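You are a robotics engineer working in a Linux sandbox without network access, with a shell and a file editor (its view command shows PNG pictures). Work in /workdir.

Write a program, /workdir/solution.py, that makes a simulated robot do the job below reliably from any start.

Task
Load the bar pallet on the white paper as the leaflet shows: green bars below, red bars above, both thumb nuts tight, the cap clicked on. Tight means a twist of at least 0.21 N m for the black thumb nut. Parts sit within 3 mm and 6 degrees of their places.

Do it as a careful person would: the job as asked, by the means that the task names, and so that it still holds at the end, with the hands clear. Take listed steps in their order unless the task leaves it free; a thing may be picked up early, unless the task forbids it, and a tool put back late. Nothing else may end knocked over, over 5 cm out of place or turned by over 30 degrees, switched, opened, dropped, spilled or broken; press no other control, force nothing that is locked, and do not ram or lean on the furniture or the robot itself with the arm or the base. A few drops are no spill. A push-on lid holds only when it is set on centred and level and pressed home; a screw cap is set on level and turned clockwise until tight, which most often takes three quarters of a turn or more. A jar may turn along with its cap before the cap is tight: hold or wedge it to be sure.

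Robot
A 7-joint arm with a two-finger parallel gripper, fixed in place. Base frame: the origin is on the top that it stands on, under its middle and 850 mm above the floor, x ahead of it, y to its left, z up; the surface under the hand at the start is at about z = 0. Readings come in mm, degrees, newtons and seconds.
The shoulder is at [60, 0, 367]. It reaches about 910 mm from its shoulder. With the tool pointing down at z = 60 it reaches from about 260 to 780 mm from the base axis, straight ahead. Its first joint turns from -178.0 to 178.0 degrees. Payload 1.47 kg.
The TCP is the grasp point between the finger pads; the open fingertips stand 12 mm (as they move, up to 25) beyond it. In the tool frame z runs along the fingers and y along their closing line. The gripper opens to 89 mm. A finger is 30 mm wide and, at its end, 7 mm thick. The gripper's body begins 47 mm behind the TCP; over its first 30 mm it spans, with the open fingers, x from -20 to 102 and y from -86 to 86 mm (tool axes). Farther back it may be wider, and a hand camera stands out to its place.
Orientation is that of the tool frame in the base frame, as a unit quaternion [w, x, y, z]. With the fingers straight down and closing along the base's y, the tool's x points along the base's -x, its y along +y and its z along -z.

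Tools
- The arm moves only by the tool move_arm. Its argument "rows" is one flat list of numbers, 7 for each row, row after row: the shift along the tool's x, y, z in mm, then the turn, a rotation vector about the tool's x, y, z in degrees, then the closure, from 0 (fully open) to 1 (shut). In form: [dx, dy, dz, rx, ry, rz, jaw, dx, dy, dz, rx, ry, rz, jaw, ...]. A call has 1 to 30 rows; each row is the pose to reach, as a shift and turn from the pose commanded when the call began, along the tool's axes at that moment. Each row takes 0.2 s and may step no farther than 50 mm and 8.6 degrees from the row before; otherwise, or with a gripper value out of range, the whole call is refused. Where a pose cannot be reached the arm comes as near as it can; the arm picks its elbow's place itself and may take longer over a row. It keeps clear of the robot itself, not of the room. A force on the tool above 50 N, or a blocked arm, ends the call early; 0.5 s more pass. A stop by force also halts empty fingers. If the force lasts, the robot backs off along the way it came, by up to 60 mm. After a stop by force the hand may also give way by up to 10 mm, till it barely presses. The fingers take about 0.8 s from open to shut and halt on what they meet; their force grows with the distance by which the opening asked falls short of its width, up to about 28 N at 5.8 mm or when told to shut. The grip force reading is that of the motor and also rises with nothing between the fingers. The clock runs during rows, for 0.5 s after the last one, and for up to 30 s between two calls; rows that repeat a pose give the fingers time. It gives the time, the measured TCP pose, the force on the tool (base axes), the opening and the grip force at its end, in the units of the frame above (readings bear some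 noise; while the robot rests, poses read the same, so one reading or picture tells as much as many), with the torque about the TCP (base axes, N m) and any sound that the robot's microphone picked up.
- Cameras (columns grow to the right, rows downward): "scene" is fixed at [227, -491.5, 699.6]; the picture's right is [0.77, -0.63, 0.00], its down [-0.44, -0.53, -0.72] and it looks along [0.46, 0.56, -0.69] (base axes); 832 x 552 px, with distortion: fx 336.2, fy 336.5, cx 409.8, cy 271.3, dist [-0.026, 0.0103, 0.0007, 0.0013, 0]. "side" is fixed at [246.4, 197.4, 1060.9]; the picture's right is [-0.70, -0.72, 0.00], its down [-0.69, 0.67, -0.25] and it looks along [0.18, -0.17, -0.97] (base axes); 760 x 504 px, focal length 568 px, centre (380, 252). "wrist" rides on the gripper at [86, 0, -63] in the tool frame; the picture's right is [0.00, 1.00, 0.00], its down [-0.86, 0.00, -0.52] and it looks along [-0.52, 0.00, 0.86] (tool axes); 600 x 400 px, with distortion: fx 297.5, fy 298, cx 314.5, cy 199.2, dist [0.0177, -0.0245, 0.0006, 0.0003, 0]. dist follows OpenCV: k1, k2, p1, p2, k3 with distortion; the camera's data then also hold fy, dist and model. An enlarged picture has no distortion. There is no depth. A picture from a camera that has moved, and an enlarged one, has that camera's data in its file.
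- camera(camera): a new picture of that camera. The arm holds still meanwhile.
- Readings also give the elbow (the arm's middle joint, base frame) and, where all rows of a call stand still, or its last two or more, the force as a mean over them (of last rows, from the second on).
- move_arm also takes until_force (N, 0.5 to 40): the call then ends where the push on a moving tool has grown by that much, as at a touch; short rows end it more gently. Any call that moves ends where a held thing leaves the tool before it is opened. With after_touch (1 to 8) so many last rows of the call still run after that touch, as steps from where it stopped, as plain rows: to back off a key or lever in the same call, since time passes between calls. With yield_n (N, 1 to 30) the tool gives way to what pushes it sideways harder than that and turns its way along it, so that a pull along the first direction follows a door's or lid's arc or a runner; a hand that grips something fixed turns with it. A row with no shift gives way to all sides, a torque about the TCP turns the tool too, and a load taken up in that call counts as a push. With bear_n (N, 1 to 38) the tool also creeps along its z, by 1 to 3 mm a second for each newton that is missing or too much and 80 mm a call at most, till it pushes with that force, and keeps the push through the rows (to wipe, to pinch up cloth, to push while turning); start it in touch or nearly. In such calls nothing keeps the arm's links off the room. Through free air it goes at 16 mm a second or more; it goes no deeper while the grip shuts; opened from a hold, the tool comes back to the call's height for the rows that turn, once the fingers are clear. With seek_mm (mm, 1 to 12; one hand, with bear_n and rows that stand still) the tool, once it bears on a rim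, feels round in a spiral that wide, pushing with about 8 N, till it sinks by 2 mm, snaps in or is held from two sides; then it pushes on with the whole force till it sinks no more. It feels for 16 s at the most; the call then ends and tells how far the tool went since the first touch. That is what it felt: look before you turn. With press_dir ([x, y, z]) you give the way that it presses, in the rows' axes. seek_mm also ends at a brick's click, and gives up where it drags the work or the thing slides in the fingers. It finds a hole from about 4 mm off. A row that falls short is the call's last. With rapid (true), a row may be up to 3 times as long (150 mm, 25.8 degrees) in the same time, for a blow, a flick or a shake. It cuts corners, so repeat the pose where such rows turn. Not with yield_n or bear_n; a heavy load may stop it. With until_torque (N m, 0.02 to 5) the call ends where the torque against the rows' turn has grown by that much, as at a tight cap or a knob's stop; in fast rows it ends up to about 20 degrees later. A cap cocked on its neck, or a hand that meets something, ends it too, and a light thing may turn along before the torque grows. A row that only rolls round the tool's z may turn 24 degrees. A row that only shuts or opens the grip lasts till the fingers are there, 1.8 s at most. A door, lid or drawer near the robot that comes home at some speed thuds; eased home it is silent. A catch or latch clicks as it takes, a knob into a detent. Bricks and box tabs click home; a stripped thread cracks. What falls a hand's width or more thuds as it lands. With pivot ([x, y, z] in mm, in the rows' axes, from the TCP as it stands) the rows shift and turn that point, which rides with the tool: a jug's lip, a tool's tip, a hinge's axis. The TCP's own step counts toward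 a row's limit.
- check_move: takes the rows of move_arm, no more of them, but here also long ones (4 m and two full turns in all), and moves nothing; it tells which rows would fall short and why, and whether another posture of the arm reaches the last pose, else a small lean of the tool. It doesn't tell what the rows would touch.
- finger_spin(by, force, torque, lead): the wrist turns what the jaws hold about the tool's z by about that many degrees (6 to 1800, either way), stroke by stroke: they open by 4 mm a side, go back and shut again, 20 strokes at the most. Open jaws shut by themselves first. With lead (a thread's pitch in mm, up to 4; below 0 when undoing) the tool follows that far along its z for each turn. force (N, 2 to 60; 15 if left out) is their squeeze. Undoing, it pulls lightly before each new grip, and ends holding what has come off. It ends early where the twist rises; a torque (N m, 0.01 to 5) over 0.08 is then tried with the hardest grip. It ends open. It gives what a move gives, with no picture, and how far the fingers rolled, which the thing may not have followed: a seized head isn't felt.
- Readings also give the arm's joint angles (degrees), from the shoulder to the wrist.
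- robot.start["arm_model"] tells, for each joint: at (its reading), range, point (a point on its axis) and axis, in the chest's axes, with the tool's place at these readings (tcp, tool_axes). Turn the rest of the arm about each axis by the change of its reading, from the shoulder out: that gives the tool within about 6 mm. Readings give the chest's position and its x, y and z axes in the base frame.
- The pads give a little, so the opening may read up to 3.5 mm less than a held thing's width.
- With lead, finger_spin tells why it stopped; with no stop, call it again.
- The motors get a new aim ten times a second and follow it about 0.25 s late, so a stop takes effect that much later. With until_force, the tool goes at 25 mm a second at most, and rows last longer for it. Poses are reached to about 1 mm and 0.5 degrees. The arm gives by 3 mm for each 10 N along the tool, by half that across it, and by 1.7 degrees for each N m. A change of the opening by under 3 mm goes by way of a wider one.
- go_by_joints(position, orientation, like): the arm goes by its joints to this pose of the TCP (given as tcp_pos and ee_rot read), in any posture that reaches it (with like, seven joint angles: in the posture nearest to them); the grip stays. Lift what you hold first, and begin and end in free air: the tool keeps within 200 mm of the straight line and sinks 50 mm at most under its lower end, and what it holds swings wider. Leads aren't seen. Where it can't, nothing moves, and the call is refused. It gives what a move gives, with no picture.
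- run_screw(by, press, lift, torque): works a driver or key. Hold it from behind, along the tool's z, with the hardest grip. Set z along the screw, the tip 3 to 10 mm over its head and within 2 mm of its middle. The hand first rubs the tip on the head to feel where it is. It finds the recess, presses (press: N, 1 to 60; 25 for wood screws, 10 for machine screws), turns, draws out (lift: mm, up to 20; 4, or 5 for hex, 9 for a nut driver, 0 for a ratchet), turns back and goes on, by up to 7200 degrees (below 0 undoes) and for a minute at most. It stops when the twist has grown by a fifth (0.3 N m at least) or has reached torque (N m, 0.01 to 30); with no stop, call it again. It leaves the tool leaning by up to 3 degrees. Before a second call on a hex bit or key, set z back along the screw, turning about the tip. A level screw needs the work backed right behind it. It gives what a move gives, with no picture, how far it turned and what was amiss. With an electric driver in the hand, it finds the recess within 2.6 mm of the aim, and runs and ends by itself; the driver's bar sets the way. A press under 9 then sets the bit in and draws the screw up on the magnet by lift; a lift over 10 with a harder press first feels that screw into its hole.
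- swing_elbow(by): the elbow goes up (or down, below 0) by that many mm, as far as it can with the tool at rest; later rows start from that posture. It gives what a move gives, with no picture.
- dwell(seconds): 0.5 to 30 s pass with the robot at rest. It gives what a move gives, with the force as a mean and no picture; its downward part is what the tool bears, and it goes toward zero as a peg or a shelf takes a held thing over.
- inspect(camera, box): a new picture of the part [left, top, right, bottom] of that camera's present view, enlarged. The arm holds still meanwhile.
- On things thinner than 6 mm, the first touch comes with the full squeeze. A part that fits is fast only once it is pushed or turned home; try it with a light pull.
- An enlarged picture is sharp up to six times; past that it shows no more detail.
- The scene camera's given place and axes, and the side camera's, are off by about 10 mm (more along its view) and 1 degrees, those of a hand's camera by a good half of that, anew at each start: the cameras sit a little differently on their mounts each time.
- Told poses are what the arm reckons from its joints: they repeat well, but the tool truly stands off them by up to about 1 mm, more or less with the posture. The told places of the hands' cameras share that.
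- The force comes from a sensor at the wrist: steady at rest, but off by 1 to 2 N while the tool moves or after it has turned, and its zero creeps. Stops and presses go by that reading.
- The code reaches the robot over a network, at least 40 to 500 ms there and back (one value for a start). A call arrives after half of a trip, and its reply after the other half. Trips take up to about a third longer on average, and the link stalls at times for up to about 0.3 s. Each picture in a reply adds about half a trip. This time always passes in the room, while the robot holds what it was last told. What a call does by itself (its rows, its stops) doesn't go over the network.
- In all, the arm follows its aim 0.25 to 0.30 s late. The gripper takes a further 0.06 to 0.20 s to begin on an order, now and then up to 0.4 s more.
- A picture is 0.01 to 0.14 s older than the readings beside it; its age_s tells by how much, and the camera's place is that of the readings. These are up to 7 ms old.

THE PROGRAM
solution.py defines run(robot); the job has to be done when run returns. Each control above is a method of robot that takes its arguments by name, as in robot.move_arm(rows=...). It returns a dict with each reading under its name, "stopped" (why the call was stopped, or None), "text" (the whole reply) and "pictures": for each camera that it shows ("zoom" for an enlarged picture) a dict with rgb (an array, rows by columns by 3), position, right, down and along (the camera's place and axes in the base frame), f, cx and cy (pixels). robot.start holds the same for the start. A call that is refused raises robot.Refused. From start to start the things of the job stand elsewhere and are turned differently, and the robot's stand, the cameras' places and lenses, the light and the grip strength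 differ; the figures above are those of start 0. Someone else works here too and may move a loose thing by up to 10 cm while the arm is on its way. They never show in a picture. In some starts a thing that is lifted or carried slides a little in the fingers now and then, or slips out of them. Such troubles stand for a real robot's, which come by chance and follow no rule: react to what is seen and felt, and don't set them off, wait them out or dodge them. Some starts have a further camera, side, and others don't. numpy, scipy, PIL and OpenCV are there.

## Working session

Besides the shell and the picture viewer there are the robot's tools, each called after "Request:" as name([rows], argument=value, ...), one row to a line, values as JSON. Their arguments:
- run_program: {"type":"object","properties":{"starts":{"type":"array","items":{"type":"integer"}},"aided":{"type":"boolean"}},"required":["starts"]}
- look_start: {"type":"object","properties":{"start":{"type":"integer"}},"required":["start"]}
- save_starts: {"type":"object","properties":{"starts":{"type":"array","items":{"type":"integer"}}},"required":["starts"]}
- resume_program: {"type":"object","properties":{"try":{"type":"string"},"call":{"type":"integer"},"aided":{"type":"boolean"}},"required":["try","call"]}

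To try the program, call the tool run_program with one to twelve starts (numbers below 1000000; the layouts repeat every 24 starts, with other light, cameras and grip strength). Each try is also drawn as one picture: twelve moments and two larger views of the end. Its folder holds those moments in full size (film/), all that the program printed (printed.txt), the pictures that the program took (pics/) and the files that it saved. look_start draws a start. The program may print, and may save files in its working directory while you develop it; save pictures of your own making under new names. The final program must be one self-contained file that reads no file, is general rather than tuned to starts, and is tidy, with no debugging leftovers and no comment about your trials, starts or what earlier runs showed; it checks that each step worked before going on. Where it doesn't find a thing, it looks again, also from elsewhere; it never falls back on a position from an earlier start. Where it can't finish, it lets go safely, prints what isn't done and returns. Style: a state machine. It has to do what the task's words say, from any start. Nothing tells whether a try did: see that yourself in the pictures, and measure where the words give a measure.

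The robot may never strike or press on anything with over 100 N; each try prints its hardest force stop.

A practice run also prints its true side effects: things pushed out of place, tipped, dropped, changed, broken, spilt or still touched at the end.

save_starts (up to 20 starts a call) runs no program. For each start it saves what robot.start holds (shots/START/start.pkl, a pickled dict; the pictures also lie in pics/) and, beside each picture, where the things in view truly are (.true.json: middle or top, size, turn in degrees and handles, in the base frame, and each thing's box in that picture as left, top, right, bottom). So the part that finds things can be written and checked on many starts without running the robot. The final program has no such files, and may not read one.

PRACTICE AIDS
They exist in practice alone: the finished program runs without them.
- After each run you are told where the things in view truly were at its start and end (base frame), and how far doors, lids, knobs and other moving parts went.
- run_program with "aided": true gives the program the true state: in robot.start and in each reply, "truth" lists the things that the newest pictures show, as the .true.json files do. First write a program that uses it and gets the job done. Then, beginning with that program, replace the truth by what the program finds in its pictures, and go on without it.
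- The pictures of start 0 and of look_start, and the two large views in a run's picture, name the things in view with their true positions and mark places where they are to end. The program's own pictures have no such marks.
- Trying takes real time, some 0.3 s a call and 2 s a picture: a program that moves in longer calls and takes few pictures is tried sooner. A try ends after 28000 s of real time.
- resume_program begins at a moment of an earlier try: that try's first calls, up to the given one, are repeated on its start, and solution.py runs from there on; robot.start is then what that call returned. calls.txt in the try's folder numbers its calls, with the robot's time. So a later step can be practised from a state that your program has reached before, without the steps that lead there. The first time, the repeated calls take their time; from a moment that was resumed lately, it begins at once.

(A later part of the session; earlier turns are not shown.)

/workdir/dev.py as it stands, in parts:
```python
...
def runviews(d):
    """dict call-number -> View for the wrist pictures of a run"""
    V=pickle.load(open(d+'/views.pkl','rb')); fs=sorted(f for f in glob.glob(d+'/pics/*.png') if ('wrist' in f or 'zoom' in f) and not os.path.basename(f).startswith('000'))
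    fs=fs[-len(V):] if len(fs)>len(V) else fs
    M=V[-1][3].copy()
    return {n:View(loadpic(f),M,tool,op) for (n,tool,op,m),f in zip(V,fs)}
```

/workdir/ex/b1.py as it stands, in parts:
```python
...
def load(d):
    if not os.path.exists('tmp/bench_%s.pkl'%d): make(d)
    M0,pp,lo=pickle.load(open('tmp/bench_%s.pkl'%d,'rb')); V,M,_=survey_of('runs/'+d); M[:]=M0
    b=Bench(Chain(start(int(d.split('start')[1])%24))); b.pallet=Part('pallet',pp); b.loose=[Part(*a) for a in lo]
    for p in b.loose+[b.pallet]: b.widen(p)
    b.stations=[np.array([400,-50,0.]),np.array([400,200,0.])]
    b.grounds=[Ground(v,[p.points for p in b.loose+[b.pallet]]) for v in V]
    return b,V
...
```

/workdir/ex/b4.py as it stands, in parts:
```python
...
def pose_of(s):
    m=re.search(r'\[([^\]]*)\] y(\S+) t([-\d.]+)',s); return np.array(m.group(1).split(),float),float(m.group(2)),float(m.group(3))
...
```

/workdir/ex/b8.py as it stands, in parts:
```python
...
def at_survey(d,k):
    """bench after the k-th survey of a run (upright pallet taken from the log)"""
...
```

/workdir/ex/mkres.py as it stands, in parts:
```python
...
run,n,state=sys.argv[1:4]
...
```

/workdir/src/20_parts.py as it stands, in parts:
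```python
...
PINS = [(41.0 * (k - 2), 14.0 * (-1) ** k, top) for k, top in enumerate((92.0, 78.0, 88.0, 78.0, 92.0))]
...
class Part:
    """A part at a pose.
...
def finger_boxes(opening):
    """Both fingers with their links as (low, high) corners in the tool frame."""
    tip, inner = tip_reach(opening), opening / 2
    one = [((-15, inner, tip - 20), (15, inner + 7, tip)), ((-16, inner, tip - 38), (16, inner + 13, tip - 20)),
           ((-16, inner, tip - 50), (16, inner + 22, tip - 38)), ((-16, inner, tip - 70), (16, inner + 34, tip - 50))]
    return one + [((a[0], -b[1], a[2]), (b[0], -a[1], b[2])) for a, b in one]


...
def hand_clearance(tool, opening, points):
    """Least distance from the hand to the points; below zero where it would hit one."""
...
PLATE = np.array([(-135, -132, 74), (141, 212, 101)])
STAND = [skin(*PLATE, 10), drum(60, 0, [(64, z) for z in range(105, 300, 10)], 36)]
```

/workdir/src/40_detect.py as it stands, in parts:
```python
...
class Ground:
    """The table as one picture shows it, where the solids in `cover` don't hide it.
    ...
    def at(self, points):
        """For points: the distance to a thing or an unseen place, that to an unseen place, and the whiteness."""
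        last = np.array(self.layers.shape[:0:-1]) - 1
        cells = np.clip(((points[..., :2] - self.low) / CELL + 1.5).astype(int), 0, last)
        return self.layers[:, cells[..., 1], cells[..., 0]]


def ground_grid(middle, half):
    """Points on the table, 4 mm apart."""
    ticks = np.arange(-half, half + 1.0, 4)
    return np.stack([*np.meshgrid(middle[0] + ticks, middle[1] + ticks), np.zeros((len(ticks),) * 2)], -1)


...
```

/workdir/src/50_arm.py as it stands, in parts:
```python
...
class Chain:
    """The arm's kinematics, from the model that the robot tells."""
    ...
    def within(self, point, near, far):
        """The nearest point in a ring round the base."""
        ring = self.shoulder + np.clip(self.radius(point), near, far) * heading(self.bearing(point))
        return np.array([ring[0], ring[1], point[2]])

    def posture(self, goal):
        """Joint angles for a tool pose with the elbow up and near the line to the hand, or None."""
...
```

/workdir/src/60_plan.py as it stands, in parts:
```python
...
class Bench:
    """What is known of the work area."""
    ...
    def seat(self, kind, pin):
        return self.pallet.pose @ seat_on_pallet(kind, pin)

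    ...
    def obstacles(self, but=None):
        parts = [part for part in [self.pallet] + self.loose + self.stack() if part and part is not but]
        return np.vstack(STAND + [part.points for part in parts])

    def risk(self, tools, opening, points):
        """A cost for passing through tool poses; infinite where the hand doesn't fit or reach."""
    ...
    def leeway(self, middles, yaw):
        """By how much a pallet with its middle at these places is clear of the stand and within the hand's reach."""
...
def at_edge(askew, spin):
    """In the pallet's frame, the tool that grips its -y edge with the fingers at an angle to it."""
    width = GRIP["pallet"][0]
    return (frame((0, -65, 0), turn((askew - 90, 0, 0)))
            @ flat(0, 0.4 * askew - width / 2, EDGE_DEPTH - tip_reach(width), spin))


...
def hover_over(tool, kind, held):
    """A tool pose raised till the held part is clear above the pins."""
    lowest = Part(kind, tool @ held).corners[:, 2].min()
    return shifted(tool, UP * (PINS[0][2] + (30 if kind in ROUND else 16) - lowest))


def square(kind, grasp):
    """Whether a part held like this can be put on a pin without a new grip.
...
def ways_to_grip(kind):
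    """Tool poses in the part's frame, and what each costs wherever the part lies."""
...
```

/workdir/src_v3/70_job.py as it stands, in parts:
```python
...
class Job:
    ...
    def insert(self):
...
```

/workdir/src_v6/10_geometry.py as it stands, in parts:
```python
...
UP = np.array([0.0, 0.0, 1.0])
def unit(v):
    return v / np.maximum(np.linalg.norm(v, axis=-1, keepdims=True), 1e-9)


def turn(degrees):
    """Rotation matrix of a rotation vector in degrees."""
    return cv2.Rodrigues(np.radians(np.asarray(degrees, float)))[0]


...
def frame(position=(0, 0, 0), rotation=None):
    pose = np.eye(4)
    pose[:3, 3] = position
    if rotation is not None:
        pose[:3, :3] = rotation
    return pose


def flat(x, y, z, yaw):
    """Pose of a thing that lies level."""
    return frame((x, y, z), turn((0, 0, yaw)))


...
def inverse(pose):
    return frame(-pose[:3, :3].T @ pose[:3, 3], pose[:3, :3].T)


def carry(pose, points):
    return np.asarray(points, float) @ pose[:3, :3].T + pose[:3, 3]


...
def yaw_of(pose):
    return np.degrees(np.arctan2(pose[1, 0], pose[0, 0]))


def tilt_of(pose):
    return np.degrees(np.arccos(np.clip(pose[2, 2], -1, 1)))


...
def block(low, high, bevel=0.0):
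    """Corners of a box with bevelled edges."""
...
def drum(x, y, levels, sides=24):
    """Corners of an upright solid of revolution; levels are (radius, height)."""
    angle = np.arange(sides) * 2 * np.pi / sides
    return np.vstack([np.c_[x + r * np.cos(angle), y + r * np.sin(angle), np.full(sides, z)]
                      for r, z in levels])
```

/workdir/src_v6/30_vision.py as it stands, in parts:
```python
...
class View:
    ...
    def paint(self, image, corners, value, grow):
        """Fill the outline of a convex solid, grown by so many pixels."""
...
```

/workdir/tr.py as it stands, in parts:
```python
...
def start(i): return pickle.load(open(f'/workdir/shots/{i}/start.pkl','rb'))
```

```bash
cd /workdir; cat src/50_arm.py; sed -n 1,166p src/20_parts.py
```

```text
# ---------------------------------------------------------------- the arm

class Chain:
    """The arm's kinematics, from the model that the robot tells."""

    def __init__(self, start):
        model, chest = start["arm_model"], np.array(start["chest position"], float)
        self.zero = np.array(model["at"], float)
        self.limits = np.array(model["range"], float) + (4, -4)
        self.limits[3] = (26, 178)
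        self.points = np.array(model["point"], float) + chest
        self.axes = unit(np.array(model["axis"], float))
        self.tool = frame(model["tcp"] + chest, Rotation.from_matrix(np.array(model["tool_axes"]).T).as_matrix())
        self.shoulder = self.points[0]

    def forward(self, joints):
        """Tool pose, and a point on each joint's axis with that axis."""
        rotation, shift, points, axes = np.eye(3), np.zeros(3), [], []
        for point, axis, angle in zip(self.points, self.axes, joints - self.zero):
            points.append(rotation @ point + shift)
            axes.append(rotation @ axis)
            rotation = rotation @ turn(axis * angle)
            shift = points[-1] - rotation @ point
        return frame(shift, rotation) @ self.tool, np.array(points), np.array(axes)

    def solve(self, goal, like, weights=(0.05, 0.05, 1, 0.05, 0.3, 0.05, 0.02)):
        """Joint angles for a tool pose, in a posture near `like`; None if there are none."""
        low, high = self.limits.T
        joints = np.clip(like, low, high)
        for count in range(45):
            pose, points, axes = self.forward(joints)
            miss = np.r_[(goal[:3, 3] - pose[:3, 3]) / 300, np.radians(turn_of(goal[:3, :3] @ pose[:3, :3].T))]
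            if count > 12 and np.linalg.norm(miss) < 3e-4:
                return joints
            slopes = np.vstack([np.cross(axes, pose[:3, 3] - points).T / 300, axes.T])
            pull = np.square(weights) * (3e-3 if count < 12 else 0.0)
            stiff = pull + (2e-3 if count < 12 else 2e-4)
            for _ in range(3):
                step = np.degrees(np.linalg.solve(slopes.T @ slopes + np.diag(stiff),
                                                  slopes.T @ miss + pull * np.radians(like - joints)))
                stuck = (np.abs(step) > 1e-3) & np.where(step < 0, joints <= low, joints >= high)
                if not stuck.any():
                    break
                stiff = stiff + 1e4 * stuck
            joints = np.clip(joints + step * min(1, 25 / max(np.abs(step).max(), 1e-9)), low, high)
        return None

    def radius(self, point):
        return gap(point, self.shoulder)

    def bearing(self, point):
        return np.degrees(np.arctan2(*(point - self.shoulder)[1::-1]))

    def within(self, point, near, far):
        """The nearest point in a ring round the base."""
        ring = self.shoulder + np.clip(self.radius(point), near, far) * heading(self.bearing(point))
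        return np.array([ring[0], ring[1], point[2]])

    def posture(self, goal):
        """Joint angles for a tool pose with the elbow up and near the line to the hand, or None."""
        wrist = goal[:3, 3] - 270 * goal[:3, 2]
        radius = self.radius(wrist)
        lean, bend = (np.interp(radius, (200, 700), ends) for ends in ((5, 55), (155, 60)))
        for swing in (0, 25) if 190 < radius < 240 else (0,):
            like = np.array([self.bearing(wrist), lean, swing, bend, swing, 35, 0])
            like[6] = wrap(yaw_of(self.forward(like)[0]) - yaw_of(goal))
            joints = self.solve(goal, like)
            if joints is not None:
                points = self.forward(joints)[1] - self.shoulder
                swung = abs(points[3] @ unit(np.cross(points[4], UP)))
                if swung < 150 and np.hypot(*points[4, :2]) > 138 and abs(joints[4]) < 80:
                    return joints
        return None

    def legs(self, start, end, depth=3):
        """Postures to pass through so that the tool keeps near the straight line, but off the base."""
        a, b = self.forward(start)[0], self.forward(end)[0]
        least = min(self.radius(a), self.radius(b), 330)

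        def on_line(share):
            return self.within(a[:3, 3] + share * (b[:3, 3] - a[:3, 3]), least, np.inf)

        strays = False
        for share in (0.25, 0.5, 0.75):
            pose = self.forward(start + share * (end - start))[0]
            off = pose[:3, 3] - on_line(share)
            lean = np.linalg.norm(pose[:3, 2] - (a[:3, 2] + share * (b[:3, 2] - a[:3, 2])))
            strays |= np.linalg.norm(off) > 45 or off[2] < -10 or lean > 0.17
        if depth and strays:
            like = (start + end) / 2
            pose = self.forward(like)[0]
            level = turn(np.degrees(np.cross(pose[:3, 2], unit(a[:3, 2] + b[:3, 2])))) @ pose[:3, :3]
            middle = self.solve(frame(on_line(0.5), level), like, np.ones(7))
            if middle is not None:
                return self.legs(start, middle, depth - 1) + self.legs(middle, end, depth - 1)
        return [end]


class Arm:
    """The robot's calls, in base-frame poses. `aim` is the pose that it was last told."""

    def __init__(self, robot):
        self.robot, self.reading = robot, robot.start
        self.chain = Chain(robot.start)
        self.aim = self.pose
        self.closure = 0.0
        self.mount = np.eye(4)
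        self.latched = False  # whether the cap was last heard to snap on rather than to pop off

    @property
    def pose(self):
        w, x, y, z = self.reading["ee_rot"]
        return frame(self.reading["tcp_pos"], Rotation.from_quat([x, y, z, w]).as_matrix())

    @property
    def joints(self):
        return np.array(self.reading["joint angles"], float)

    @property
    def opening(self):
        return self.reading["opening"]

    @property
    def force(self):
        return np.array(self.reading["force"], float)

    def call(self, name, **arguments):
        self.reading = getattr(self.robot, name)(**arguments)
        for sound in re.findall("snap|click|pop", str(self.reading.get("heard"))):
            self.latched = sound != "pop"
        return self.reading["stopped"]

    def rows(self, goal, step=35.0, swing=7.0):
        change = inverse(self.aim) @ goal
        whole = np.r_[change[:3, 3], turn_of(change)]
        count = int(max(1, np.ceil(np.linalg.norm(whole[:3]) / step), np.ceil(np.linalg.norm(whole[3:]) / swing)))
        return [[*(whole * k / count), self.closure] for k in range(1, count + 1)]

    def move(self, goal, step=35.0, swing=7.0, **guard):
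        """Move straight to a pose; returns whether the move ran to its end."""
        while True:
            rows = self.rows(goal, step, swing)
            begin, last = self.aim, np.array(rows[:30][-1])
            stopped = self.call("move_arm", rows=[float(v) for row in rows[:30] for v in row], **guard)
            self.aim = begin @ frame(last[:3], turn(last[3:6]))
            if stopped and "row's line" in stopped:
                way = self.aim[:3, 3] - begin[:3, 3]
                share = np.clip((self.pose[:3, 3] - begin[:3, 3]) @ way / max(way @ way, 1e-6), 0, 1)
                self.aim = begin @ frame(share * last[:3], turn(share * last[3:6]))
            elif stopped or np.linalg.norm(self.aim[:3, 3] - self.pose[:3, 3]) > 6:
                self.aim = self.pose
                return False
            if stopped or len(rows) <= 30:
                return not stopped

    def shift(self, by, **how):
        return self.move(shifted(self.aim, by), **how)

    def unwind(self, angle):
        """Roll the hand till the last joint stands at an angle."""
        part = (angle - self.joints[6]) / 2
        for _ in range(2):
            self.move(self.aim @ flat(0, 0, 0, part), swing=20)

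    def can_move(self, goal):
        reply = self.robot.check_move(rows=[float(v) for row in self.rows(goal, 45.0, 8.0)[:30] for v in row])
        return "fall short" not in reply["text"] or str(reply.get("would fall short")).startswith("no")

    def travel(self, goal, joints, again=True):
        """Go by the joints through free air; returns whether the arm got there."""
        legs = self.chain.legs(self.joints, joints)
        for leg in legs:
            pose = goal if leg is legs[-1] else self.chain.forward(leg)[0]
            x, y, z, w = Rotation.from_matrix(pose[:3, :3]).as_quat()
            try:
                stopped = self.call("go_by_joints", position=pose[:3, 3].tolist(), orientation=[w, x, y, z],
                                    like=leg.tolist())
            except self.robot.Refused:
                if leg is not legs[-1]:
                    continue
                if alike(self.aim, goal, 130, 30):
                    return self.move(goal)
                return again and self.unfold() and self.travel(goal, joints, False)
            self.aim = self.pose if stopped else pose
            if stopped:
                return False
        return True

    def unfold(self):
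        """Move the hand out from near the base, where the arm may find no way by its joints."""
        place = self.chain.within(self.aim[:3, 3] + 20 * UP, 310, np.inf)
        return gap(place, self.aim) > 20 and self.move(frame(place, self.aim[:3, :3]))

    def follow(self, poses):
        """Pass through poses, one row for each; returns whether the move ran to its end."""
        changes = [inverse(self.aim) @ pose for pose in poses]
        stopped = self.call("move_arm", rows=[float(v) for change in changes
                                              for v in (*change[:3, 3], *turn_of(change), self.closure)])
        arrived = not stopped and np.linalg.norm(poses[-1][:3, 3] - self.pose[:3, 3]) < 10
        self.aim = poses[-1] if arrived else self.pose
        return arrived

    def wiggle(self, first, last):
        """Press down lightly and feel round in a spiral between two radii, so that a hole finds its pin."""
        spiral = [radius * heading(45 * k) - depth * UP
                  for k, (radius, depth) in enumerate(np.linspace((first, 1.0), (last, 2.4), 28))]
        self.follow([shifted(self.aim, shift) for shift in spiral + [-2.4 * UP] * 2])

    def spin(self, degrees, torque, lead=0):
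        """Turn what stands between the fingers clockwise; returns whether the twist rose to the torque."""
        stopped = self.call("finger_spin", by=int(degrees), torque=torque,
                            **({"force": 9, "lead": lead} if lead else {}))
        self.aim = self.pose
        return "torque asked for" in (stopped or "")

    def set_opening(self, opening):
        """The opening that the fingers take during the next move."""
        self.closure = float(np.clip(1 - opening / FULL_OPENING, 0, 1))

    def grip(self, opening):
        self.set_opening(opening)
        self.call("move_arm", rows=[0, 0, 0, 0, 0, 0, self.closure])

    def look(self, box=None):
        """A picture of the hand camera, or an enlarged part of it."""
        if box is None:
            self.call("dwell", seconds=0.5)
            picture = self.robot.camera(camera="wrist")["pictures"]["wrist"]
        else:
            picture = self.robot.inspect(camera="wrist", box=[int(v) for v in box])["pictures"]["zoom"]
        return View(picture, self.mount, self.pose, self.opening)

    def zoom(self, view, point, size):
        """Enlarge so many millimetres round a point of the view just taken."""
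        half = np.clip(size * view.scale(point) / 2, 34, view.height / 2) * np.array([view.width / view.height, 1])
        middle = np.clip(view.project(point), half, (view.width, view.height) - half)
        return self.look(np.r_[middle - half, middle + half].round())

    def fixed_views(self):
        names = [name for name in self.robot.start["pictures"] if name != "wrist"]
        return [View(self.robot.camera(camera=name)["pictures"][name]) for name in names]

# ---------------------------------------------------------------- the parts and the hand

# Every part has its origin in its middle and its holes along z. A bar's x points to its hole.
# The pallet's origin is under its middle; pins 0, 2 and 4 stand on its +y side.
PINS = [(41.0 * (k - 2), 14.0 * (-1) ** k, top) for k, top in enumerate((92.0, 78.0, 88.0, 78.0, 92.0))]
BAR_HOLE = 14.0
PALLET_TOP = 12.0
HALF = {"green": (52.5, 12.5, 12.5), "red": (52.5, 12.5, 12.5), "divider": (110.0, 25.0, 4.0),
        "strap": (110.0, 25.0, 4.0), "nut": (15.7, 15.7, 8.0), "cap": (10.0, 10.0, 9.0),
        "pallet": (113.0, 65.0, 6.0)}
TRAY_HALF = 135.0  # the tray for the bars is square
TIPPED = frame((0, 0, 61), turn((-123, 0, 0)))  # how the pallet lies when it has fallen on to its pins
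BARS, PLATES, ROUND = ("green", "red"), ("divider", "strap"), ("nut", "cap")
# The leaflet's steps: part, height of its underside on the pallet, pins.
LEAFLET = [("green", 12.0, (0, 1, 2, 3, 4)), ("divider", 37.0, (2,)), ("red", 45.0, (0, 1, 2, 3, 4)),
           ("strap", 70.0, (2,)), ("nut", 78.0, (0, 4)), ("cap", 78.0, (2,))]


class Shape:
    """A part as the camera sees it: convex solids, round rims and the creases between faces."""

    def __init__(self, solids, rims=(), creases=(), corners=None):
        self.solids = solids    # (corners, the cue that is stronger inside the outline)
        self.rims = rims        # (middle, outward normal, radius, cue)
        self.creases = creases  # (both ends, the normals of both faces)
        self.corners = solids[0][0] if corners is None else corners


def box_creases(half):
    faces = np.vstack([np.eye(3), -np.eye(3)])
    return [(half * (a + b + np.outer((1, -1), np.cross(a, b))), np.array([a, b]))
            for a, b in itertools.combinations(faces, 2) if a @ b == 0]


def make_shape(kind):
    half = np.array(HALF[kind])
    if kind in BARS:
        normals = np.array([UP, -UP, (0, 1, 0), (0, -1, 0)])
        rims = [((BAR_HOLE, 0, 0) + 12.5 * n, n, 5.4, "hole") for n in normals]
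        return Shape([(block(-half, half, 1.6), kind)], rims, box_creases(half - 1.0))
    if kind in PLATES:
        rims = [((x, y, 0) + 4 * n, n, 5.5, "hole") for x, y, _ in PINS for n in (UP, -UP)]
        return Shape([(block(-half, half), "yellow" if kind == "divider" else "any")], rims, box_creases(half))
    if kind == "nut":
        knob = drum(0, 0, [(15.7, -3), (15.7, 8)], 48)
        rims = [(8 * UP, UP, 5.1, "any"), (8 * UP, UP, 15.7, "any"),
                (-8 * UP, -UP, 5.1, "hole"), (-8 * UP, -UP, 11.0, "any"), (-3 * UP, -UP, 15.7, "any")]
        return Shape([(knob, "dark")], rims, corners=np.vstack([knob, drum(0, 0, [(11, -8)])]))
    if kind == "cap":
        return Shape([(drum(0, 0, [(10, -9), (10, 7.4), (8.4, 9)]), "blue")], [(-9 * UP, -UP, 5.2, "hole")])
    pins = [(drum(x, y, [(5, top - 22), (5, top - 2.5), (3.6, top)], 16), "any") for x, y, top in PINS]
    return Shape([(block((-113, -65, 0), (113, 65, PALLET_TOP), 1.5), "dark")] + pins)


def skin(low, high, spacing):
    """Points on the faces of a box."""
    ticks = [np.linspace(a, b, int(np.ceil((b - a) / spacing)) + 1) for a, b in zip(low, high)]
    grid = np.stack(np.meshgrid(*ticks), -1).reshape(-1, 3)
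    return grid[(np.isclose(grid, low) | np.isclose(grid, high)).any(1)]


def make_skin(kind):
    half = np.array(HALF[kind])
    if kind in ROUND:
        return drum(0, 0, [(r * half[0], z * half[2]) for r in (0.5, 1) for z in (-1, 0, 1)], 16)
    if kind == "pallet":
        pins = [drum(x, y, [(5, z) for z in np.arange(top, PALLET_TOP, -5)], 8) for x, y, top in PINS]
        return np.vstack(pins + [skin((-113, -65, 0), (113, 65, PALLET_TOP + 4), 8)])
    return skin(-half, half, 6)


SHAPE = {kind: make_shape(kind) for kind in HALF}
SKIN = {kind: make_skin(kind) for kind in HALF}
# From close by a bar's bevels show as double lines and its ends gleam, so only its outline counts.
HELD_SHAPE = {**SHAPE, **dict.fromkeys(BARS, Shape([(SHAPE["red"].corners, "any")], SHAPE["red"].rims))}


def seat_on_pallet(kind, pin):
    """Where a part belongs, in the pallet's frame."""
    x, y, _ = PINS[pin]
    z = next(level for name, level, _ in LEAFLET if name == kind) + HALF[kind][2]
    if kind in BARS:
        return flat(x, 0, z, 90 * np.sign(y))
    return flat(0, 0, z, 0) if kind in PLATES else flat(x, y, z, 0)


def loaded_shape(seated):
    """The pallet and the parts on it as one shape."""
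    solids, creases = list(SHAPE["pallet"].solids), []
    for kind, pin in seated:
        seat = seat_on_pallet(kind, pin)
        solids += [(carry(seat, corners), name) for corners, name in SHAPE[kind].solids]
        creases += [(carry(seat, ends), normals @ seat[:3, :3].T) for ends, normals in SHAPE[kind].creases]
    return Shape(solids, creases=creases)


class Part:
    """A part at a pose.

    `share` is how much of its outline lies on edges in the best view, `agreed` the mean of that over
    the views, and `score` the count of outline points on an edge less a penalty for the others.
    """

    def __init__(self, kind, pose, shape=None):
        self.kind, self.pose, self.shape = kind, pose, shape or SHAPE[kind]
        self.share = self.agreed = self.score = 0.0
        self.views = []

    @property
    def middle(self):
        return self.pose[:3, 3]

    @property
    def corners(self):
        return carry(self.pose, SHAPE[self.kind].corners)

    @property
    def points(self):
        return carry(self.pose, SKIN[self.kind])


FULL_OPENING = 88.8


def tip_reach(opening):
    """How far the fingertips stand beyond the TCP."""
    return np.sqrt(55.0 ** 2 - (opening / 2 - 9) ** 2) - 30.0


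def finger_boxes(opening):
    """Both fingers with their links as (low, high) corners in the tool frame."""
    tip, inner = tip_reach(opening), opening / 2
    one = [((-15, inner, tip - 20), (15, inner + 7, tip)), ((-16, inner, tip - 38), (16, inner + 13, tip - 20)),
           ((-16, inner, tip - 50), (16, inner + 22, tip - 38)), ((-16, inner, tip - 70), (16, inner + 34, tip - 50))]
    return one + [((a[0], -b[1], a[2]), (b[0], -a[1], b[2])) for a, b in one]


def hand_boxes(opening):
    wide = max(55.0, opening / 2 + 42)
    return np.array(finger_boxes(opening) + [
        ((-10, -wide, -100), (10, wide, -45)), ((-22, -55, -75), (22, 55, -47)),
        ((-32, -58, -110), (32, 58, -75)), ((-44, -58, -210), (44, 58, -110)),
        ((-68, -26, -145), (-30, 26, -82)), ((66, -17, -86), (104, 17, -46)), ((30, -8, -125), (80, 8, -70))], float)


def hand_clearance(tool, opening, points):
    """Least distance from the hand to the points; below zero where it would hit one."""
    local = carry(inverse(tool), points)
    local = local[(np.abs(local - (18, 0, -92)) < (125, 125, 158)).all(1)]
    if not len(local):
        return 40.0
    boxes = hand_boxes(opening)
    outside = np.maximum(boxes[:, 0, None] - local, local - boxes[:, 1, None])
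    return float(min(40.0, (np.linalg.norm(np.maximum(outside, 0), axis=2) + np.minimum(outside.max(2), 0)).min()))


def hand_lowest(tool, opening):
    """Heights of the lowest point of the fingertips and of the rest of the hand."""
    heights = [carry(tool, block(*box))[:, 2].min() for box in hand_boxes(opening)]
    return min(heights[0], heights[4]), min(heights[1:4] + heights[5:])


# The robot's own plate and foot.
PLATE = np.array([(-135, -132, 74), (141, 212, 101)])
STAND = [skin(*PLATE, 10), drum(60, 0, [(64, z) for z in range(105, 300, 10)], 36)]
```

```bash
cd /workdir
cp -r src src_v7; cat ex/mkres.py; cat > ex/f69.py <<'E'
import sys; sys.path.insert(0,'/workdir'); sys.path.insert(0,'/workdir/ex')
from t2 import *
def bench_at(run,n):
    S=pickle.load(open('runs/%s/state%d.pkl'%(run,n),'rb'))['bench']
    b=Bench(Chain(start(int(run.split('start')[1])%24)))
    for k,v in S.items():
        setattr(b,k,[Part(a,p) for a,p,s in v] if k=='loose' else Part(v[0],v[1]) if k=='pallet' else v)
    return b
if __name__=='__main__':
    b=bench_at('023_start69',164); print(b.seated, b.leeway(b.pallet.middle,yaw_of(b.pallet.pose)))
    poses,costs=ways_to_grip('green'); pts=b.obstacles()
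    ok=[]
    for g,c in zip(poses,costs):
        if square('green',g):
            tool=b.seat('green',4)@g
            r=b.risk([tool,hover_over(tool,'green',inverse(g))],32,pts)
            ok.append((r,c,round(carry(g,(0,0,19))[0]),round(180-tilt_of(g)),round(yaw_of(g)),round(hand_clearance(tool,32,np.vstack(STAND)),1),b.chain.posture(tool) is not None))
    for o in sorted(ok)[:12]: print(o)
    print(len(ok))
E
python3 ex/f69.py; cat src/10_geometry.py | sed -n 1,90p
```

```text
import sys,pickle,base64
run,n,state=sys.argv[1:4]
S=pickle.load(open(f'/workdir/runs/{run}/state{n}.pkl','rb')); st=pickle.load(open(f"/workdir/shots/{int(run.split('start')[1])%24}/start.pkl",'rb'))
open('/workdir/tmp/resume.py','w').write(f'''
import base64 as _b64
_S=_pk.loads(_b64.b64decode({base64.b64encode(pickle.dumps(S))!r}))
_MODEL={dict(arm_model=st['arm_model'],**{'chest position':list(st['chest position'])})!r}
def _resume(self):
    self.arm.mount[:]=_S['mount']; b=self.bench
    for k,v in _S['bench'].items():
        if k=='loose': b.loose=[Part(a,p) for a,p,s in v]
        elif k=='pallet': b.pallet=Part(v[0],v[1])
        else: setattr(b,k,v)
    self.arm.set_opening(self.arm.opening)
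    state=State.{state}
    while state is not State.END:
        self.tries[state]+=1
        if self.tries[state]>(4 if state is State.SURVEY else 14): state=State.FINISH
        state=getattr(self,'on_'+state.name.lower())()
Job.run=_resume
_chain=Chain.__init__
Chain.__init__=lambda s,st:_chain(s,st if 'arm_model' in st else _MODEL)
''')
[('green', 1), ('green', 3), ('green', 2)] 15.358269176775906
(inf, np.float64(0.0), 14, 0, 0, -5.8, True)
(inf, np.float64(0.0), 14, 0, 180, -5.3, True)
(inf, np.float64(0.5), 13, 8, 0, -3.4, True)
(inf, np.float64(0.5), 13, 8, 180, -3.4, True)
(inf, np.float64(0.5), 15, 8, 0, -12.7, False)
(inf, np.float64(0.5), 15, 8, 180, -7.5, False)
(inf, np.float64(0.7142857142857143), 4, 0, 0, -5.8, True)
(inf, np.float64(0.7142857142857143), 4, 0, 180, -4.8, True)
(inf, np.float64(0.7142857142857143), 24, 0, 0, -7.5, True)
(inf, np.float64(0.7142857142857143), 24, 0, 180, -7.5, True)
(inf, np.float64(1.0), 12, 16, 0, 3.7, True)
(inf, np.float64(1.0), 12, 16, 180, 3.7, True)
70
# ---------------------------------------------------------------- geometry

UP = np.array([0.0, 0.0, 1.0])


def unit(v):
    return v / np.maximum(np.linalg.norm(v, axis=-1, keepdims=True), 1e-9)


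def turn(degrees):
    """Rotation matrix of a rotation vector in degrees."""
    return cv2.Rodrigues(np.radians(np.asarray(degrees, float)))[0]


def turn_of(rotation):
    return Rotation.from_matrix(rotation[:3, :3]).as_rotvec(degrees=True)


def frame(position=(0, 0, 0), rotation=None):
    pose = np.eye(4)
    pose[:3, 3] = position
    if rotation is not None:
        pose[:3, :3] = rotation
    return pose


def flat(x, y, z, yaw):
    """Pose of a thing that lies level."""
    return frame((x, y, z), turn((0, 0, yaw)))


def hand_down(position, yaw):
    """Tool pose with the fingers down and the camera side towards `yaw`."""
    return frame(position, turn((0, 0, yaw)) @ np.diag([1.0, -1.0, -1.0]))


def inverse(pose):
    return frame(-pose[:3, :3].T @ pose[:3, 3], pose[:3, :3].T)


def carry(pose, points):
    return np.asarray(points, float) @ pose[:3, :3].T + pose[:3, 3]


def shifted(pose, shift):
    return frame(pose[:3, 3] + shift, pose[:3, :3])


def yaw_of(pose):
    return np.degrees(np.arctan2(pose[1, 0], pose[0, 0]))


def tilt_of(pose):
    return np.degrees(np.arccos(np.clip(pose[2, 2], -1, 1)))


def wrap(degrees):
    return (degrees + 180) % 360 - 180


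def gap(a, b):
    """Distance seen from above between two points or poses."""
    a, b = (np.asarray(v)[:2, 3] if np.shape(v) == (4, 4) else np.asarray(v)[:2] for v in (a, b))
    return float(np.linalg.norm(a - b))


def alike(a, b, millimetres, degrees):
    change = inverse(a) @ b
    return np.linalg.norm(change[:3, 3]) < millimetres and np.linalg.norm(turn_of(change)) < degrees


def heading(yaw):
    return np.array([np.cos(np.radians(yaw)), np.sin(np.radians(yaw)), 0.0])


def block(low, high, bevel=0.0):
    """Corners of a box with bevelled edges."""
    middle, half = (np.add(low, high) / 2, np.subtract(high, low) / 2)
    signs = np.array(list(itertools.product((-1, 1), repeat=3)))
    if not bevel:
        return middle + signs * half
    return np.vstack([middle + signs * (half - bevel * (1 - axis)) for axis in np.eye(3)])


def drum(x, y, levels, sides=24):
    """Corners of an upright solid of revolution; levels are (radius, height)."""
    angle = np.arange(sides) * 2 * np.pi / sides
    return np.vstack([np.c_[x + r * np.cos(angle), y + r * np.sin(angle), np.full(sides, z)]
                      for r, z in levels])
```

```bash
cd /workdir; cat > ex/f69b.py <<'E'
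import sys; sys.path.insert(0,'/workdir'); sys.path.insert(0,'/workdir/ex')
from t2 import *
from b4 import pose_of
b=Bench(Chain(start(0)))
def hand_room(pose):
    pts=np.array([(s*x,y,0) for s in(-1,1) for x in (110,125,140) for y in np.linspace(-8,36,5)])
    bulk=carry(pose,pts)[:,:2]
    d=np.maximum(PLATE[0,:2]-bulk,bulk-PLATE[1,:2])
    return (np.linalg.norm(np.maximum(d,0),axis=-1)+np.minimum(d.max(-1),0)).min()
for d in sorted(glob.glob('runs/02[0-3]*')):
    log=open(d+'/log.txt').read().split('\n')
    ps=[l for l in log if l.startswith('  pallet True')]
    if not ps: continue
    p,y,t=pose_of(ps[min(3,len(ps)-1)].split('True')[1])
    b.pallet=Part('pallet',flat(*p,y))
    lw=b.leeway(b.pallet.middle,y); hr=hand_room(b.pallet.pose)
    if hr<25 or lw<10: print(d,int(d.split('start')[1])%24,p,y,'leeway %.1f hand %.1f'%(lw,hr),'SHIFT' if any(l.startswith('SHIFT') for l in log) else '','LAY' if any(l.startswith('LAY') for l in log) else '',open(d+'/printed.txt').read()[:4])
E
python3 ex/f69b.py
```

```text
runs/020_start1 1 [259.1 210.7   0.6] 89.9 leeway 7.5 hand 81.9 SHIFT  Done
runs/020_start12 12 [238.3 177.5  -0.6] 117.5 leeway 8.4 hand 48.7 SHIFT LAY Done
runs/020_start14 14 [351.   14.3  -1.3] 45.1 leeway 7.8 hand 85.7 SHIFT  Done
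runs/020_start18 18 [218.3 251.8   0.3] 90.1 leeway 5.0 hand 41.5   Done
runs/020_start21 21 [255.3 171.3  -0.4] 108.1 leeway 7.9 hand 69.9 SHIFT LAY Done
runs/020_start6 6 [265.8 159.2  -0.8] 132.1 leeway 28.4 hand 21.3 SHIFT LAY Done
runs/020_start8 8 [273.8 120.4   1.3] 106.4 leeway 8.8 hand 65.5 SHIFT LAY Not 
runs/021_start49 1 [259.6 213.7  -0.3] 90.0 leeway 9.7 hand 82.6 SHIFT  Done
runs/021_start51 3 [218.4 251.7  -0.8] 90.1 leeway 5.0 hand 41.6   Done
runs/021_start56 8 [258.9 150.1  -1.3] 130.6 leeway 17.3 hand 13.3  LAY Not 
runs/022_start51 3 [218.8 251.8  -0.8] 90.0 leeway 5.3 hand 41.8   Done
runs/022_start56 8 [258.7 149.1  -1.3] 131.9 leeway 16.6 hand 9.6  LAY Done
runs/022_start62 14 [352.4  15.5  -0.4] 44.8 leeway 8.8 hand 86.7 SHIFT  Done
runs/022_start63 15 [218.2 252.    0.1] 90.1 leeway 5.1 hand 41.4   Done
runs/022_start64 16 [235.4 195.    0. ] 114.2 leeway 9.3 hand 70.5 SHIFT LAY Done
runs/022_start66 18 [217.9 252.3  -0.6] 90.1 leeway 5.2 hand 41.1   Done
runs/023_start69 21 [265.9 174.9  -0.6] 155.5 leeway 15.0 hand -11.8  LAY Not 
runs/023_start73 1 [255.6 216.7   2.4] 89.8 leeway 8.0 hand 78.1 SHIFT  Done
runs/023_start75 3 [218.1 252.6  -0.9] 90.1 leeway 5.5 hand 41.3   Done
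runs/023_start78 6 [261.1 154.    0. ] 131.8 leeway 21.5 hand 15.0  LAY Not 
```

```bash
cd /workdir; cat src/30_vision.py
```

```text
# ---------------------------------------------------------------- pictures and model fitting

class View:
    """One picture with its camera; `mount` corrects the told place of the hand camera."""

    def __init__(self, picture, mount=None, tool=None, opening=None):
        self.rgb = cv2.GaussianBlur(np.asarray(picture["rgb"], np.float32), (0, 0), 0.6)
        self.height, self.width = self.rgb.shape[:2]
        axes = np.array([picture["right"], picture["down"], picture["along"]], float).T
        self.told = frame(picture["position"], Rotation.from_matrix(axes).as_matrix())
        self.focal = np.array([picture["f"], picture.get("fy", picture["f"])], float)
        self.centre = np.array([picture["cx"], picture["cy"]], float) - 0.5
        self.dist = np.array(picture.get("dist", np.zeros(5)), float)
        self.mount = np.eye(4) if mount is None else mount
        self.tool, self.opening = tool, opening
        self.blocked = np.zeros((self.height, self.width), np.uint8)
        if tool is not None:
            for box in finger_boxes(opening):
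                self.paint(self.blocked, carry(tool, block(*box)), 1, self.focal[0] / 100)
            for points in STAND:
                self.paint(self.blocked, points, 1, 1)

    @property
    def pose(self):
        return self.told @ self.mount

    @property
    def eye(self):
        return self.pose[:3, 3]

    def project(self, points, pose=None):
        local = carry(inverse(self.pose if pose is None else pose), points)
        depth = np.maximum(local[..., 2], 1.0)
        x, y = local[..., 0] / depth, local[..., 1] / depth
        k1, k2, p1, p2 = self.dist[:4]
        r2 = np.minimum(x * x + y * y, 2.6)
        gain = 1 + k1 * r2 + k2 * r2 * r2
        bent = np.stack([x * gain + 2 * p1 * x * y + p2 * (r2 + 2 * x * x),
                         y * gain + 2 * p2 * x * y + p1 * (r2 + 2 * y * y)], -1)
        return bent * self.focal + self.centre

    def rays(self, pixels):
        flat_xy = ((np.asarray(pixels, float).reshape(-1, 1, 2) - self.centre) / self.focal)
        xy = cv2.undistortPoints(flat_xy, np.eye(3), self.dist).reshape(-1, 2)
        return unit(np.c_[xy, np.ones(len(xy))]) @ self.pose[:3, :3].T

    def on_level(self, pixels, z):
        """Where the pixels' rays meet the level z."""
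        rays = self.rays(pixels)
        return self.eye + rays * ((z - self.eye[2]) / np.minimum(rays[:, 2:], -1e-3))

    def scale(self, point):
        """Pixels per millimetre at a point."""
        return self.focal[0] / max((np.asarray(point) - self.eye) @ self.pose[:3, 2], 1.0)

    def inside(self, pixels, margin=2):
        u, v = pixels[..., 0], pixels[..., 1]
        return (u >= margin) & (v >= margin) & (u < self.width - 1 - margin) & (v < self.height - 1 - margin)

    def lookup(self, image, pixels):
        u = np.clip(np.round(pixels[..., 0]).astype(int), 0, self.width - 1)
        v = np.clip(np.round(pixels[..., 1]).astype(int), 0, self.height - 1)
        return image[v, u]

    def sees(self, points, margin=2):
        pixels = self.project(points)
        return self.inside(pixels, margin) & (self.lookup(self.blocked, pixels) == 0)

    def paint(self, image, corners, value, grow):
        """Fill the outline of a convex solid, grown by so many pixels."""
        corners = corners[(corners - self.eye) @ self.pose[:3, 2] > 10]
        if len(corners) < 3:
            return
        hull = cv2.convexHull(np.clip(self.project(corners), -9000, 9000).round().astype(np.int32))
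        cv2.fillConvexPoly(image, hull, value)
        cv2.polylines(image, [hull], True, value, max(1, int(2 * grow)))

    def heights(self, cover):
        """For each pixel, the height under which things are hidden by fingers or by `cover`."""
        image = np.full(self.blocked.shape, -99, np.float32)
        for corners in sorted(cover, key=lambda c: c[:, 2].max()):
            self.paint(image, corners, float(corners[:, 2].max()) - 3, 2)
        image[self.blocked > 0] = 9999
        return image


def cue(rgb, name):
    """How strongly colours show a part's look, from about 0 to 1."""
    r, g, b = rgb[..., 0], rgb[..., 1], rgb[..., 2]
    top = np.maximum(np.maximum(r, g), b) + 12
    if name == "red":
        return (r - np.maximum(g, b) - 0.8 * np.maximum(g - b, 0)) / top
    if name == "green":
        return (g - np.maximum(r, 0.85 * b)) / top
    if name == "blue":
        return (b - np.maximum(r, 0.8 * g)) / top
    if name == "yellow":
        return (np.minimum(g, 1.1 * r) - b - 0.6 * np.maximum(0.75 * r - g, 0)) / top
    return 1 - np.log(top / 12) / 3


def outline(shape, pose, view, heights, spacing=4.0):
    """Visible points of a shape's edges: points (own frame), pixels, outward normals, cues."""
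    points, ahead, cues = [], [], []
    for corners, name in shape.solids:
        pixels = np.clip(view.project(carry(pose, corners)), -9000, 9000)
        order = cv2.convexHull(pixels.astype(np.float32), returnPoints=False).ravel()
        order = np.r_[order, order[0]]
        along = np.r_[0, np.cumsum(np.linalg.norm(np.diff(pixels[order], axis=0), axis=1))]
        marks = np.arange(spacing / 2, along[-1], max(spacing, along[-1] / 260))
        side = np.searchsorted(along, marks, "right") - 1
        a, b = corners[order[side]], corners[order[side + 1]]
        spot = a + (b - a) * ((marks - along[side]) / np.diff(along)[side])[:, None]
        points.append(spot)
        ahead.append(spot + 0.1 * unit(b - a))
        cues += [name] * len(spot)
    eye = carry(inverse(pose), view.eye)
    for ends, normals in shape.creases:
        if (normals @ unit(eye - ends.mean(0))).min() > 0.06:
            length = np.linalg.norm(np.diff(view.project(carry(pose, ends)), axis=0))
            spot = np.linspace(*ends, int(np.clip(length / spacing, 1, 90)) + 2)[1:-1]
            points.append(spot)
            ahead.append(spot + 0.1 * unit(ends[1] - ends[0]))
            cues += ["any"] * len(spot)
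    for middle, normal, radius, name in shape.rims:
        if unit(eye - middle) @ normal < 0.3:
            continue
        a = unit(np.cross(normal, (0.6, 0.7, 0.3)))
        b = np.cross(a, normal)
        count = int(np.clip(9 * radius * view.scale(carry(pose, middle)) / spacing, 12, 48))
        angle = np.arange(count)[:, None] * 2 * np.pi / count
        spot = middle + radius * (np.cos(angle) * a + np.sin(angle) * b)
        points.append(spot)
        ahead.append(spot + 0.1 * (np.cos(angle) * b - np.sin(angle) * a))
        cues += [name] * count
    points, ahead = np.vstack(points), np.vstack(ahead)
    pixels = view.project(carry(pose, points))
    tangents = unit(view.project(carry(pose, ahead)) - pixels)
    keep = view.inside(pixels, 3) & (view.lookup(heights, pixels) < carry(pose, points)[:, 2])
    return points[keep], pixels[keep], tangents[keep] @ np.array([[0, -1], [1, 0]]), np.array(cues)[keep]


def find_edges(view, pixels, normals, cues, reach):
    """Offset along each normal to the likeliest edge, and how clear that edge is (0 to 1)."""
    steps = np.arange(-reach - 2.5, reach + 2.51, 0.5)
    line = pixels[:, None] + steps[:, None] * normals[:, None]
    across = (normals @ np.array([[0, 1], [-1, 0]]))[:, None]
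    profile = sum(cv2.remap(view.rgb, (line + k * across).astype(np.float32), None, cv2.INTER_LINEAR,
                            borderMode=cv2.BORDER_REPLICATE) for k in (-1, 0, 1)) / 3
    slope = np.linalg.norm(profile[:, 5:-3] - profile[:, 3:-5], axis=2)
    before, after = profile[:, :-8], profile[:, 8:]
    gate = np.ones_like(slope)
    for name in set(cues) - {"any"}:
        rows = cues == name
        drop = cue(before[rows], name) - cue(after[rows], name)
        gate[rows] = np.clip(drop / (0.1 if name in ("hole", "dark") else 0.2), 0, 1)
    middle = slope[:, 1:-1]
    peak = (middle >= slope[:, :-2]) & (middle > slope[:, 2:])
    offsets = steps[5:-5]
    clear = peak * gate[:, 1:-1] * middle / (middle + 12) * (middle > 3)
    best = np.argmax(clear * np.exp(-0.5 * (offsets / (1.2 * reach)) ** 2), axis=1)
    rows = np.arange(len(best))
    a, b, c = (slope[rows, best + k] for k in range(3))
    fine = 0.25 * (a - c) / np.minimum(a - 2 * b + c, -1e-6)
    return offsets[best] + np.clip(fine, -0.25, 0.25), clear[rows, best]


def nudged(pose, change, axes):
    """A pose shifted along, and turned about, the given axes through its own origin."""
    return frame(pose[:3, 3] + axes @ change[:3], turn(axes @ change[3:6]) @ pose[:3, :3])


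def match_edges(shape, pose, view, heights, reach):
    """Pair a shape's outline with edges: misses (pixels), clearness, span and how the misses move."""
    points, pixels, normals, cues = outline(shape, pose, view, heights)
    if len(points) < 8:
        return None
    span = float(np.clip(np.ceil(max(reach, 0.6) * view.scale(pose[:3, 3])), 2, 60))
    offsets, clear = find_edges(view, pixels, normals, cues, span)
    world = carry(pose, points)
    pull = np.stack([((view.project(world + 0.05 * axis) - pixels) * normals).sum(1) / 0.05 for axis in np.eye(3)], 1)
    return offsets, clear, span, world, pull


def fit_together(parts, views, slack, reach, axes=np.eye(3), cover=(), mount_slack=None):
    """Fit parts to the edges in the views, setting each one's pose and its share of outline on an edge.

    `slack` is how far a pose may be off (mm and degrees, along `axes`) and `reach` how far to look
    for edges at first (mm). With `mount_slack` the hand camera's mount is fitted as well.
    """
    spread = np.maximum(np.r_[np.tile(slack, len(parts)), np.zeros(6) if mount_slack is None else mount_slack], 1e-4)
    state = np.zeros(len(spread))
    first, mount = [part.pose for part in parts], views[0].mount
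    first_mount = mount.copy()
    heights = [view.heights(cover) for view in views]
    for narrowing in (1, 1, 0.6, 0.35, 0.2, 0.1, 0):
        found, owners, leeway = [], [], []
        for k, part in enumerate(parts):
            part.share = part.agreed = part.score = 0.0
            for view, hidden in zip(views, heights):
                match = match_edges(part.shape, part.pose, view, hidden, narrowing * reach)
                if match is None:
                    continue
                offsets, clear, span, world, pull = match
                slopes = np.zeros((len(offsets), len(state)))
                slopes[:, 6 * k:6 * k + 6] = np.c_[pull @ axes, np.radians(np.cross(world - part.middle, pull)) @ axes]
                slopes[:, -6:] = -np.c_[pull @ view.pose[:3, :3],
                                        np.radians(np.cross(world - view.eye, pull)) @ view.pose[:3, :3]]
                found.append((slopes, offsets, clear, np.full(len(clear), span / 4)))
                owners.append(k)
                leeway.append(max(1.0, (0.9 if part.kind == "pallet" else 0.45) * view.scale(part.middle)))
        if not found:
            return
        slopes, offsets, clear, width = (np.concatenate(column) for column in zip(*found))
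        step = np.zeros(len(state))
        for soft in (4, 2, 1, 1, 1):
            weight = clear / (1 + ((slopes @ step - offsets) / (soft * width)) ** 2) ** 2 / (1 + width ** 2)
            normal = slopes.T @ (slopes * weight[:, None]) + np.diag(spread ** -2.0)
            step = np.linalg.solve(normal, slopes.T @ (weight * offsets) - state / spread ** 2)
        state = state + step
        hits = [(np.abs(slopes @ step - offsets) < pixels) & (clear > 0.2)
                for (slopes, offsets, clear, _), pixels in zip(found, leeway)]
        for k, part in enumerate(parts):
            part.pose = nudged(first[k], state[6 * k:6 * k + 6], axes)
            own = [hit for hit, owner in zip(hits, owners) if owner == k]
            shares = [hit.sum() / max(len(hit), 80 if part.kind == "pallet" else 20) for hit in own] or [0.0]
            part.share, part.agreed = max(shares), np.mean(shares)
            part.score = sum(hit.sum() - 0.7 * (~hit).sum() for hit in own)
        if mount_slack is not None:
            mount[:] = first_mount @ frame(state[-6:-3], turn(state[-3:]))


def fit(kind, pose, views, slack, reach, axes=np.eye(3), cover=(), shape=None):
    part = Part(kind, pose, shape)
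    part.views = views
    fit_together([part], views, slack, reach, axes, cover)
    return part
```

```bash
cd /workdir; cat > ex/f78b.py <<'E'
import sys,copy; sys.path.insert(0,'/workdir'); sys.path.insert(0,'/workdir/ex')
from t2 import *
from b4 import pose_of
import itertools
cands=[(r,a) for r in (250,290,330,370,410,450) for a in (-30,-10,10,30,50,70)]
data=[]
for run in ['023_start78','023_start69','022_start56','022_start60','022_start64']:
    V=runviews('runs/'+run); log=open('runs/'+run+'/log.txt').read().split('\n')
    i=[k for k,l in enumerate(log) if l.startswith('LAY')][0]
    c=[int(l.split()[0][1:]) for l in log[i:] if "camera {'camera': 'wrist'" in l][0]
    v0=V[c]; ch=Chain(start(0))
    p,y,t=pose_of([l for l in log if l.startswith('  berth')][0].split('berth')[1]); berth=flat(*p,y)
    raised=v0.tool.copy(); 
    # undo first offset
    import re
    pos=np.array(re.search(r'\[([^\]]*)\]',log[i-1]).group(1).split(),float); raised[:3,3]=pos
    # held: pins point to the base
    best=None
    for spin in (0,180):
        held=inverse(at_edge(0,spin)); pose=raised@held
        if pose[:3,2]@unit(pos-ch.shoulder)<0: best=held
    grid=carry(berth,ground_grid((0,0),116)); grid=grid[np.abs(ground_grid((0,0),116)[...,1])<72]
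    S={}
    for r,a in cands:
        tool=frame(ch.within(carry(raised,(a,0,-20)),r,r),raised[:3,:3])
        v=copy.copy(v0); v.told=tool@inverse(v0.tool)@v0.told; v.tool=tool
        v.blocked=np.zeros_like(v0.blocked)
        for box in finger_boxes(15): v.paint(v.blocked,carry(tool,block(*box)),1,3)
        for pts in STAND: v.paint(v.blocked,pts,1,1)
        pose=tool@best
        cover=[carry(pose,block((-115,-72,-2),(115,72,18)))]+[carry(pose,drum(x,y,[(9,0),(9,z+4)])) for x,y,z in PINS]
        S[r,a]=Ground(v,cover).at(grid)[1]
    data.append(S)
    print(run,pos,'now',[(np.max([S.get(k,S[410,10]) for k in ((400,10),(330,50),(250,10))],0)>th).mean().round(2) for th in (9,17)])
def cov(ks,th): return [(np.max([S[k] for k in ks],0)>th).mean() for S in data]
for n in (3,4,5):
    ks=[]
    for _ in range(n): ks.append(max(cands,key=lambda k:sum(cov(ks+[k],14))))
    for _ in range(3):
        for j in range(n): ks[j]=max(cands,key=lambda k:sum(cov(ks[:j]+ks[j+1:]+[k],14)))
    print(ks,np.round(cov(ks,9),2),np.round(cov(ks,17),2))
E
python3 ex/f78b.py
```

```text
023_start78 [387.1 147.1 230.2] now [np.float64(0.3), np.float64(0.2)]
023_start69 [347.9 150.5 230.2] now [np.float64(0.37), np.float64(0.27)]
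022_start56 [369.4 165.1 230.2] now [np.float64(0.5), np.float64(0.34)]
022_start60 [334.1 158.3 230.3] now [np.float64(0.6), np.float64(0.5)]
022_start64 [378.9 146.3 230.2] now [np.float64(0.36), np.float64(0.23)]
[(450, 10), (250, 70), (450, 70)] [0.5  0.74 0.77 0.86 0.59] [0.39 0.6  0.67 0.78 0.41]
[(450, 30), (250, 70), (450, 70), (450, -10)] [0.54 0.8  0.86 0.88 0.66] [0.48 0.69 0.77 0.82 0.54]
[(450, 30), (250, 70), (450, 70), (450, -10), (410, -30)] [0.54 0.89 0.94 0.9  0.66] [0.48 0.77 0.85 0.85 0.54]
```

```bash
cd /workdir; python3 - <<'E'
s=open('ex/f78b.py').read()
s=s.replace("grid=carry(berth,ground_grid((0,0),116)); grid=grid[np.abs(ground_grid((0,0),116)[...,1])<72]",
"""grid=carry(berth,ground_grid((0,0),128)); grid=grid[np.abs(ground_grid((0,0),128)[...,1])<82]
    from b8 import at_survey
    b,_=at_survey(run,0); grid=grid[np.max([g.at(grid)[1] for g in b.grounds],0)<17]; print(len(grid))""")
s=s.replace("for k in ((400,10),(330,50),(250,10))","for k in ((410,10),(330,50),(250,10))")
open('ex/f78b.py','w').write(s)
E
python3 ex/f78b.py
```

```text
1623
023_start78 [387.1 147.1 230.2] now [np.float64(0.24), np.float64(0.15)]
1459
023_start69 [347.9 150.5 230.2] now [np.float64(0.21), np.float64(0.13)]
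1728
022_start56 [369.4 165.1 230.2] now [np.float64(0.62), np.float64(0.47)]
1495
022_start60 [334.1 158.3 230.3] now [np.float64(0.52), np.float64(0.41)]
1599
022_start64 [378.9 146.3 230.2] now [np.float64(0.41), np.float64(0.26)]
[(450, 30), (450, 70), (250, 70)] [0.55 0.59 0.8  0.83 0.59] [0.44 0.45 0.72 0.77 0.46]
[(450, 30), (450, 70), (250, 70), (410, -30)] [0.61 0.81 0.91 0.87 0.72] [0.51 0.61 0.81 0.8  0.55]
[(450, 30), (450, 70), (250, 70), (410, -30), (450, -10)] [0.66 0.82 0.95 0.87 0.75] [0.57 0.66 0.88 0.81 0.65]
```

```bash
cd /workdir; python3 - <<'E'
s=open('ex/f78b.py').read()
s=s.replace("cands=[(r,a) for r in (250,290,330,370,410,450) for a in (-30,-10,10,30,50,70)]","cands=[(r,a,l) for r in (280,330,380,430) for a in (-10,20,50) for l in (0,25,40)]")
s=s.replace("for r,a in cands:","for r,a,l in cands:").replace("S[r,a]=","S[r,a,l]=")
s=s.replace("raised[:3,:3])\n        v=","raised[:3,:3])\n        tool=tool@frame(rotation=turn(l*np.cross(UP,best[:3,2])))\n        v=")
s=s.replace("""    print(run,pos,'now',[(np.max([S.get(k,S[410,10]) for k in ((410,10),(330,50),(250,10))],0)>th).mean().round(2) for th in (9,17)])\n""","")
s=s.replace("for n in (3,4,5)","for n in (1,2,3,4)")
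open('ex/f78b.py','w').write(s)
E
python3 ex/f78b.py
```

```text
1623
1459
1728
1495
1599
[(330, 50, 40)] [0.6  1.   1.   1.   0.83] [0.53 0.97 1.   1.   0.78]
[(280, 50, 25), (280, 50, 40)] [0.86 1.   1.   1.   0.83] [0.84 1.   1.   1.   0.79]
[(380, 50, 40), (280, 50, 40), (280, 50, 25)] [0.86 1.   1.   1.   0.83] [0.84 1.   1.   1.   0.8 ]
[(430, 50, 40), (280, 50, 40), (280, 50, 25), (380, 50, 40)] [0.86 1.   1.   1.   0.84] [0.84 1.   1.   1.   0.8 ]
```

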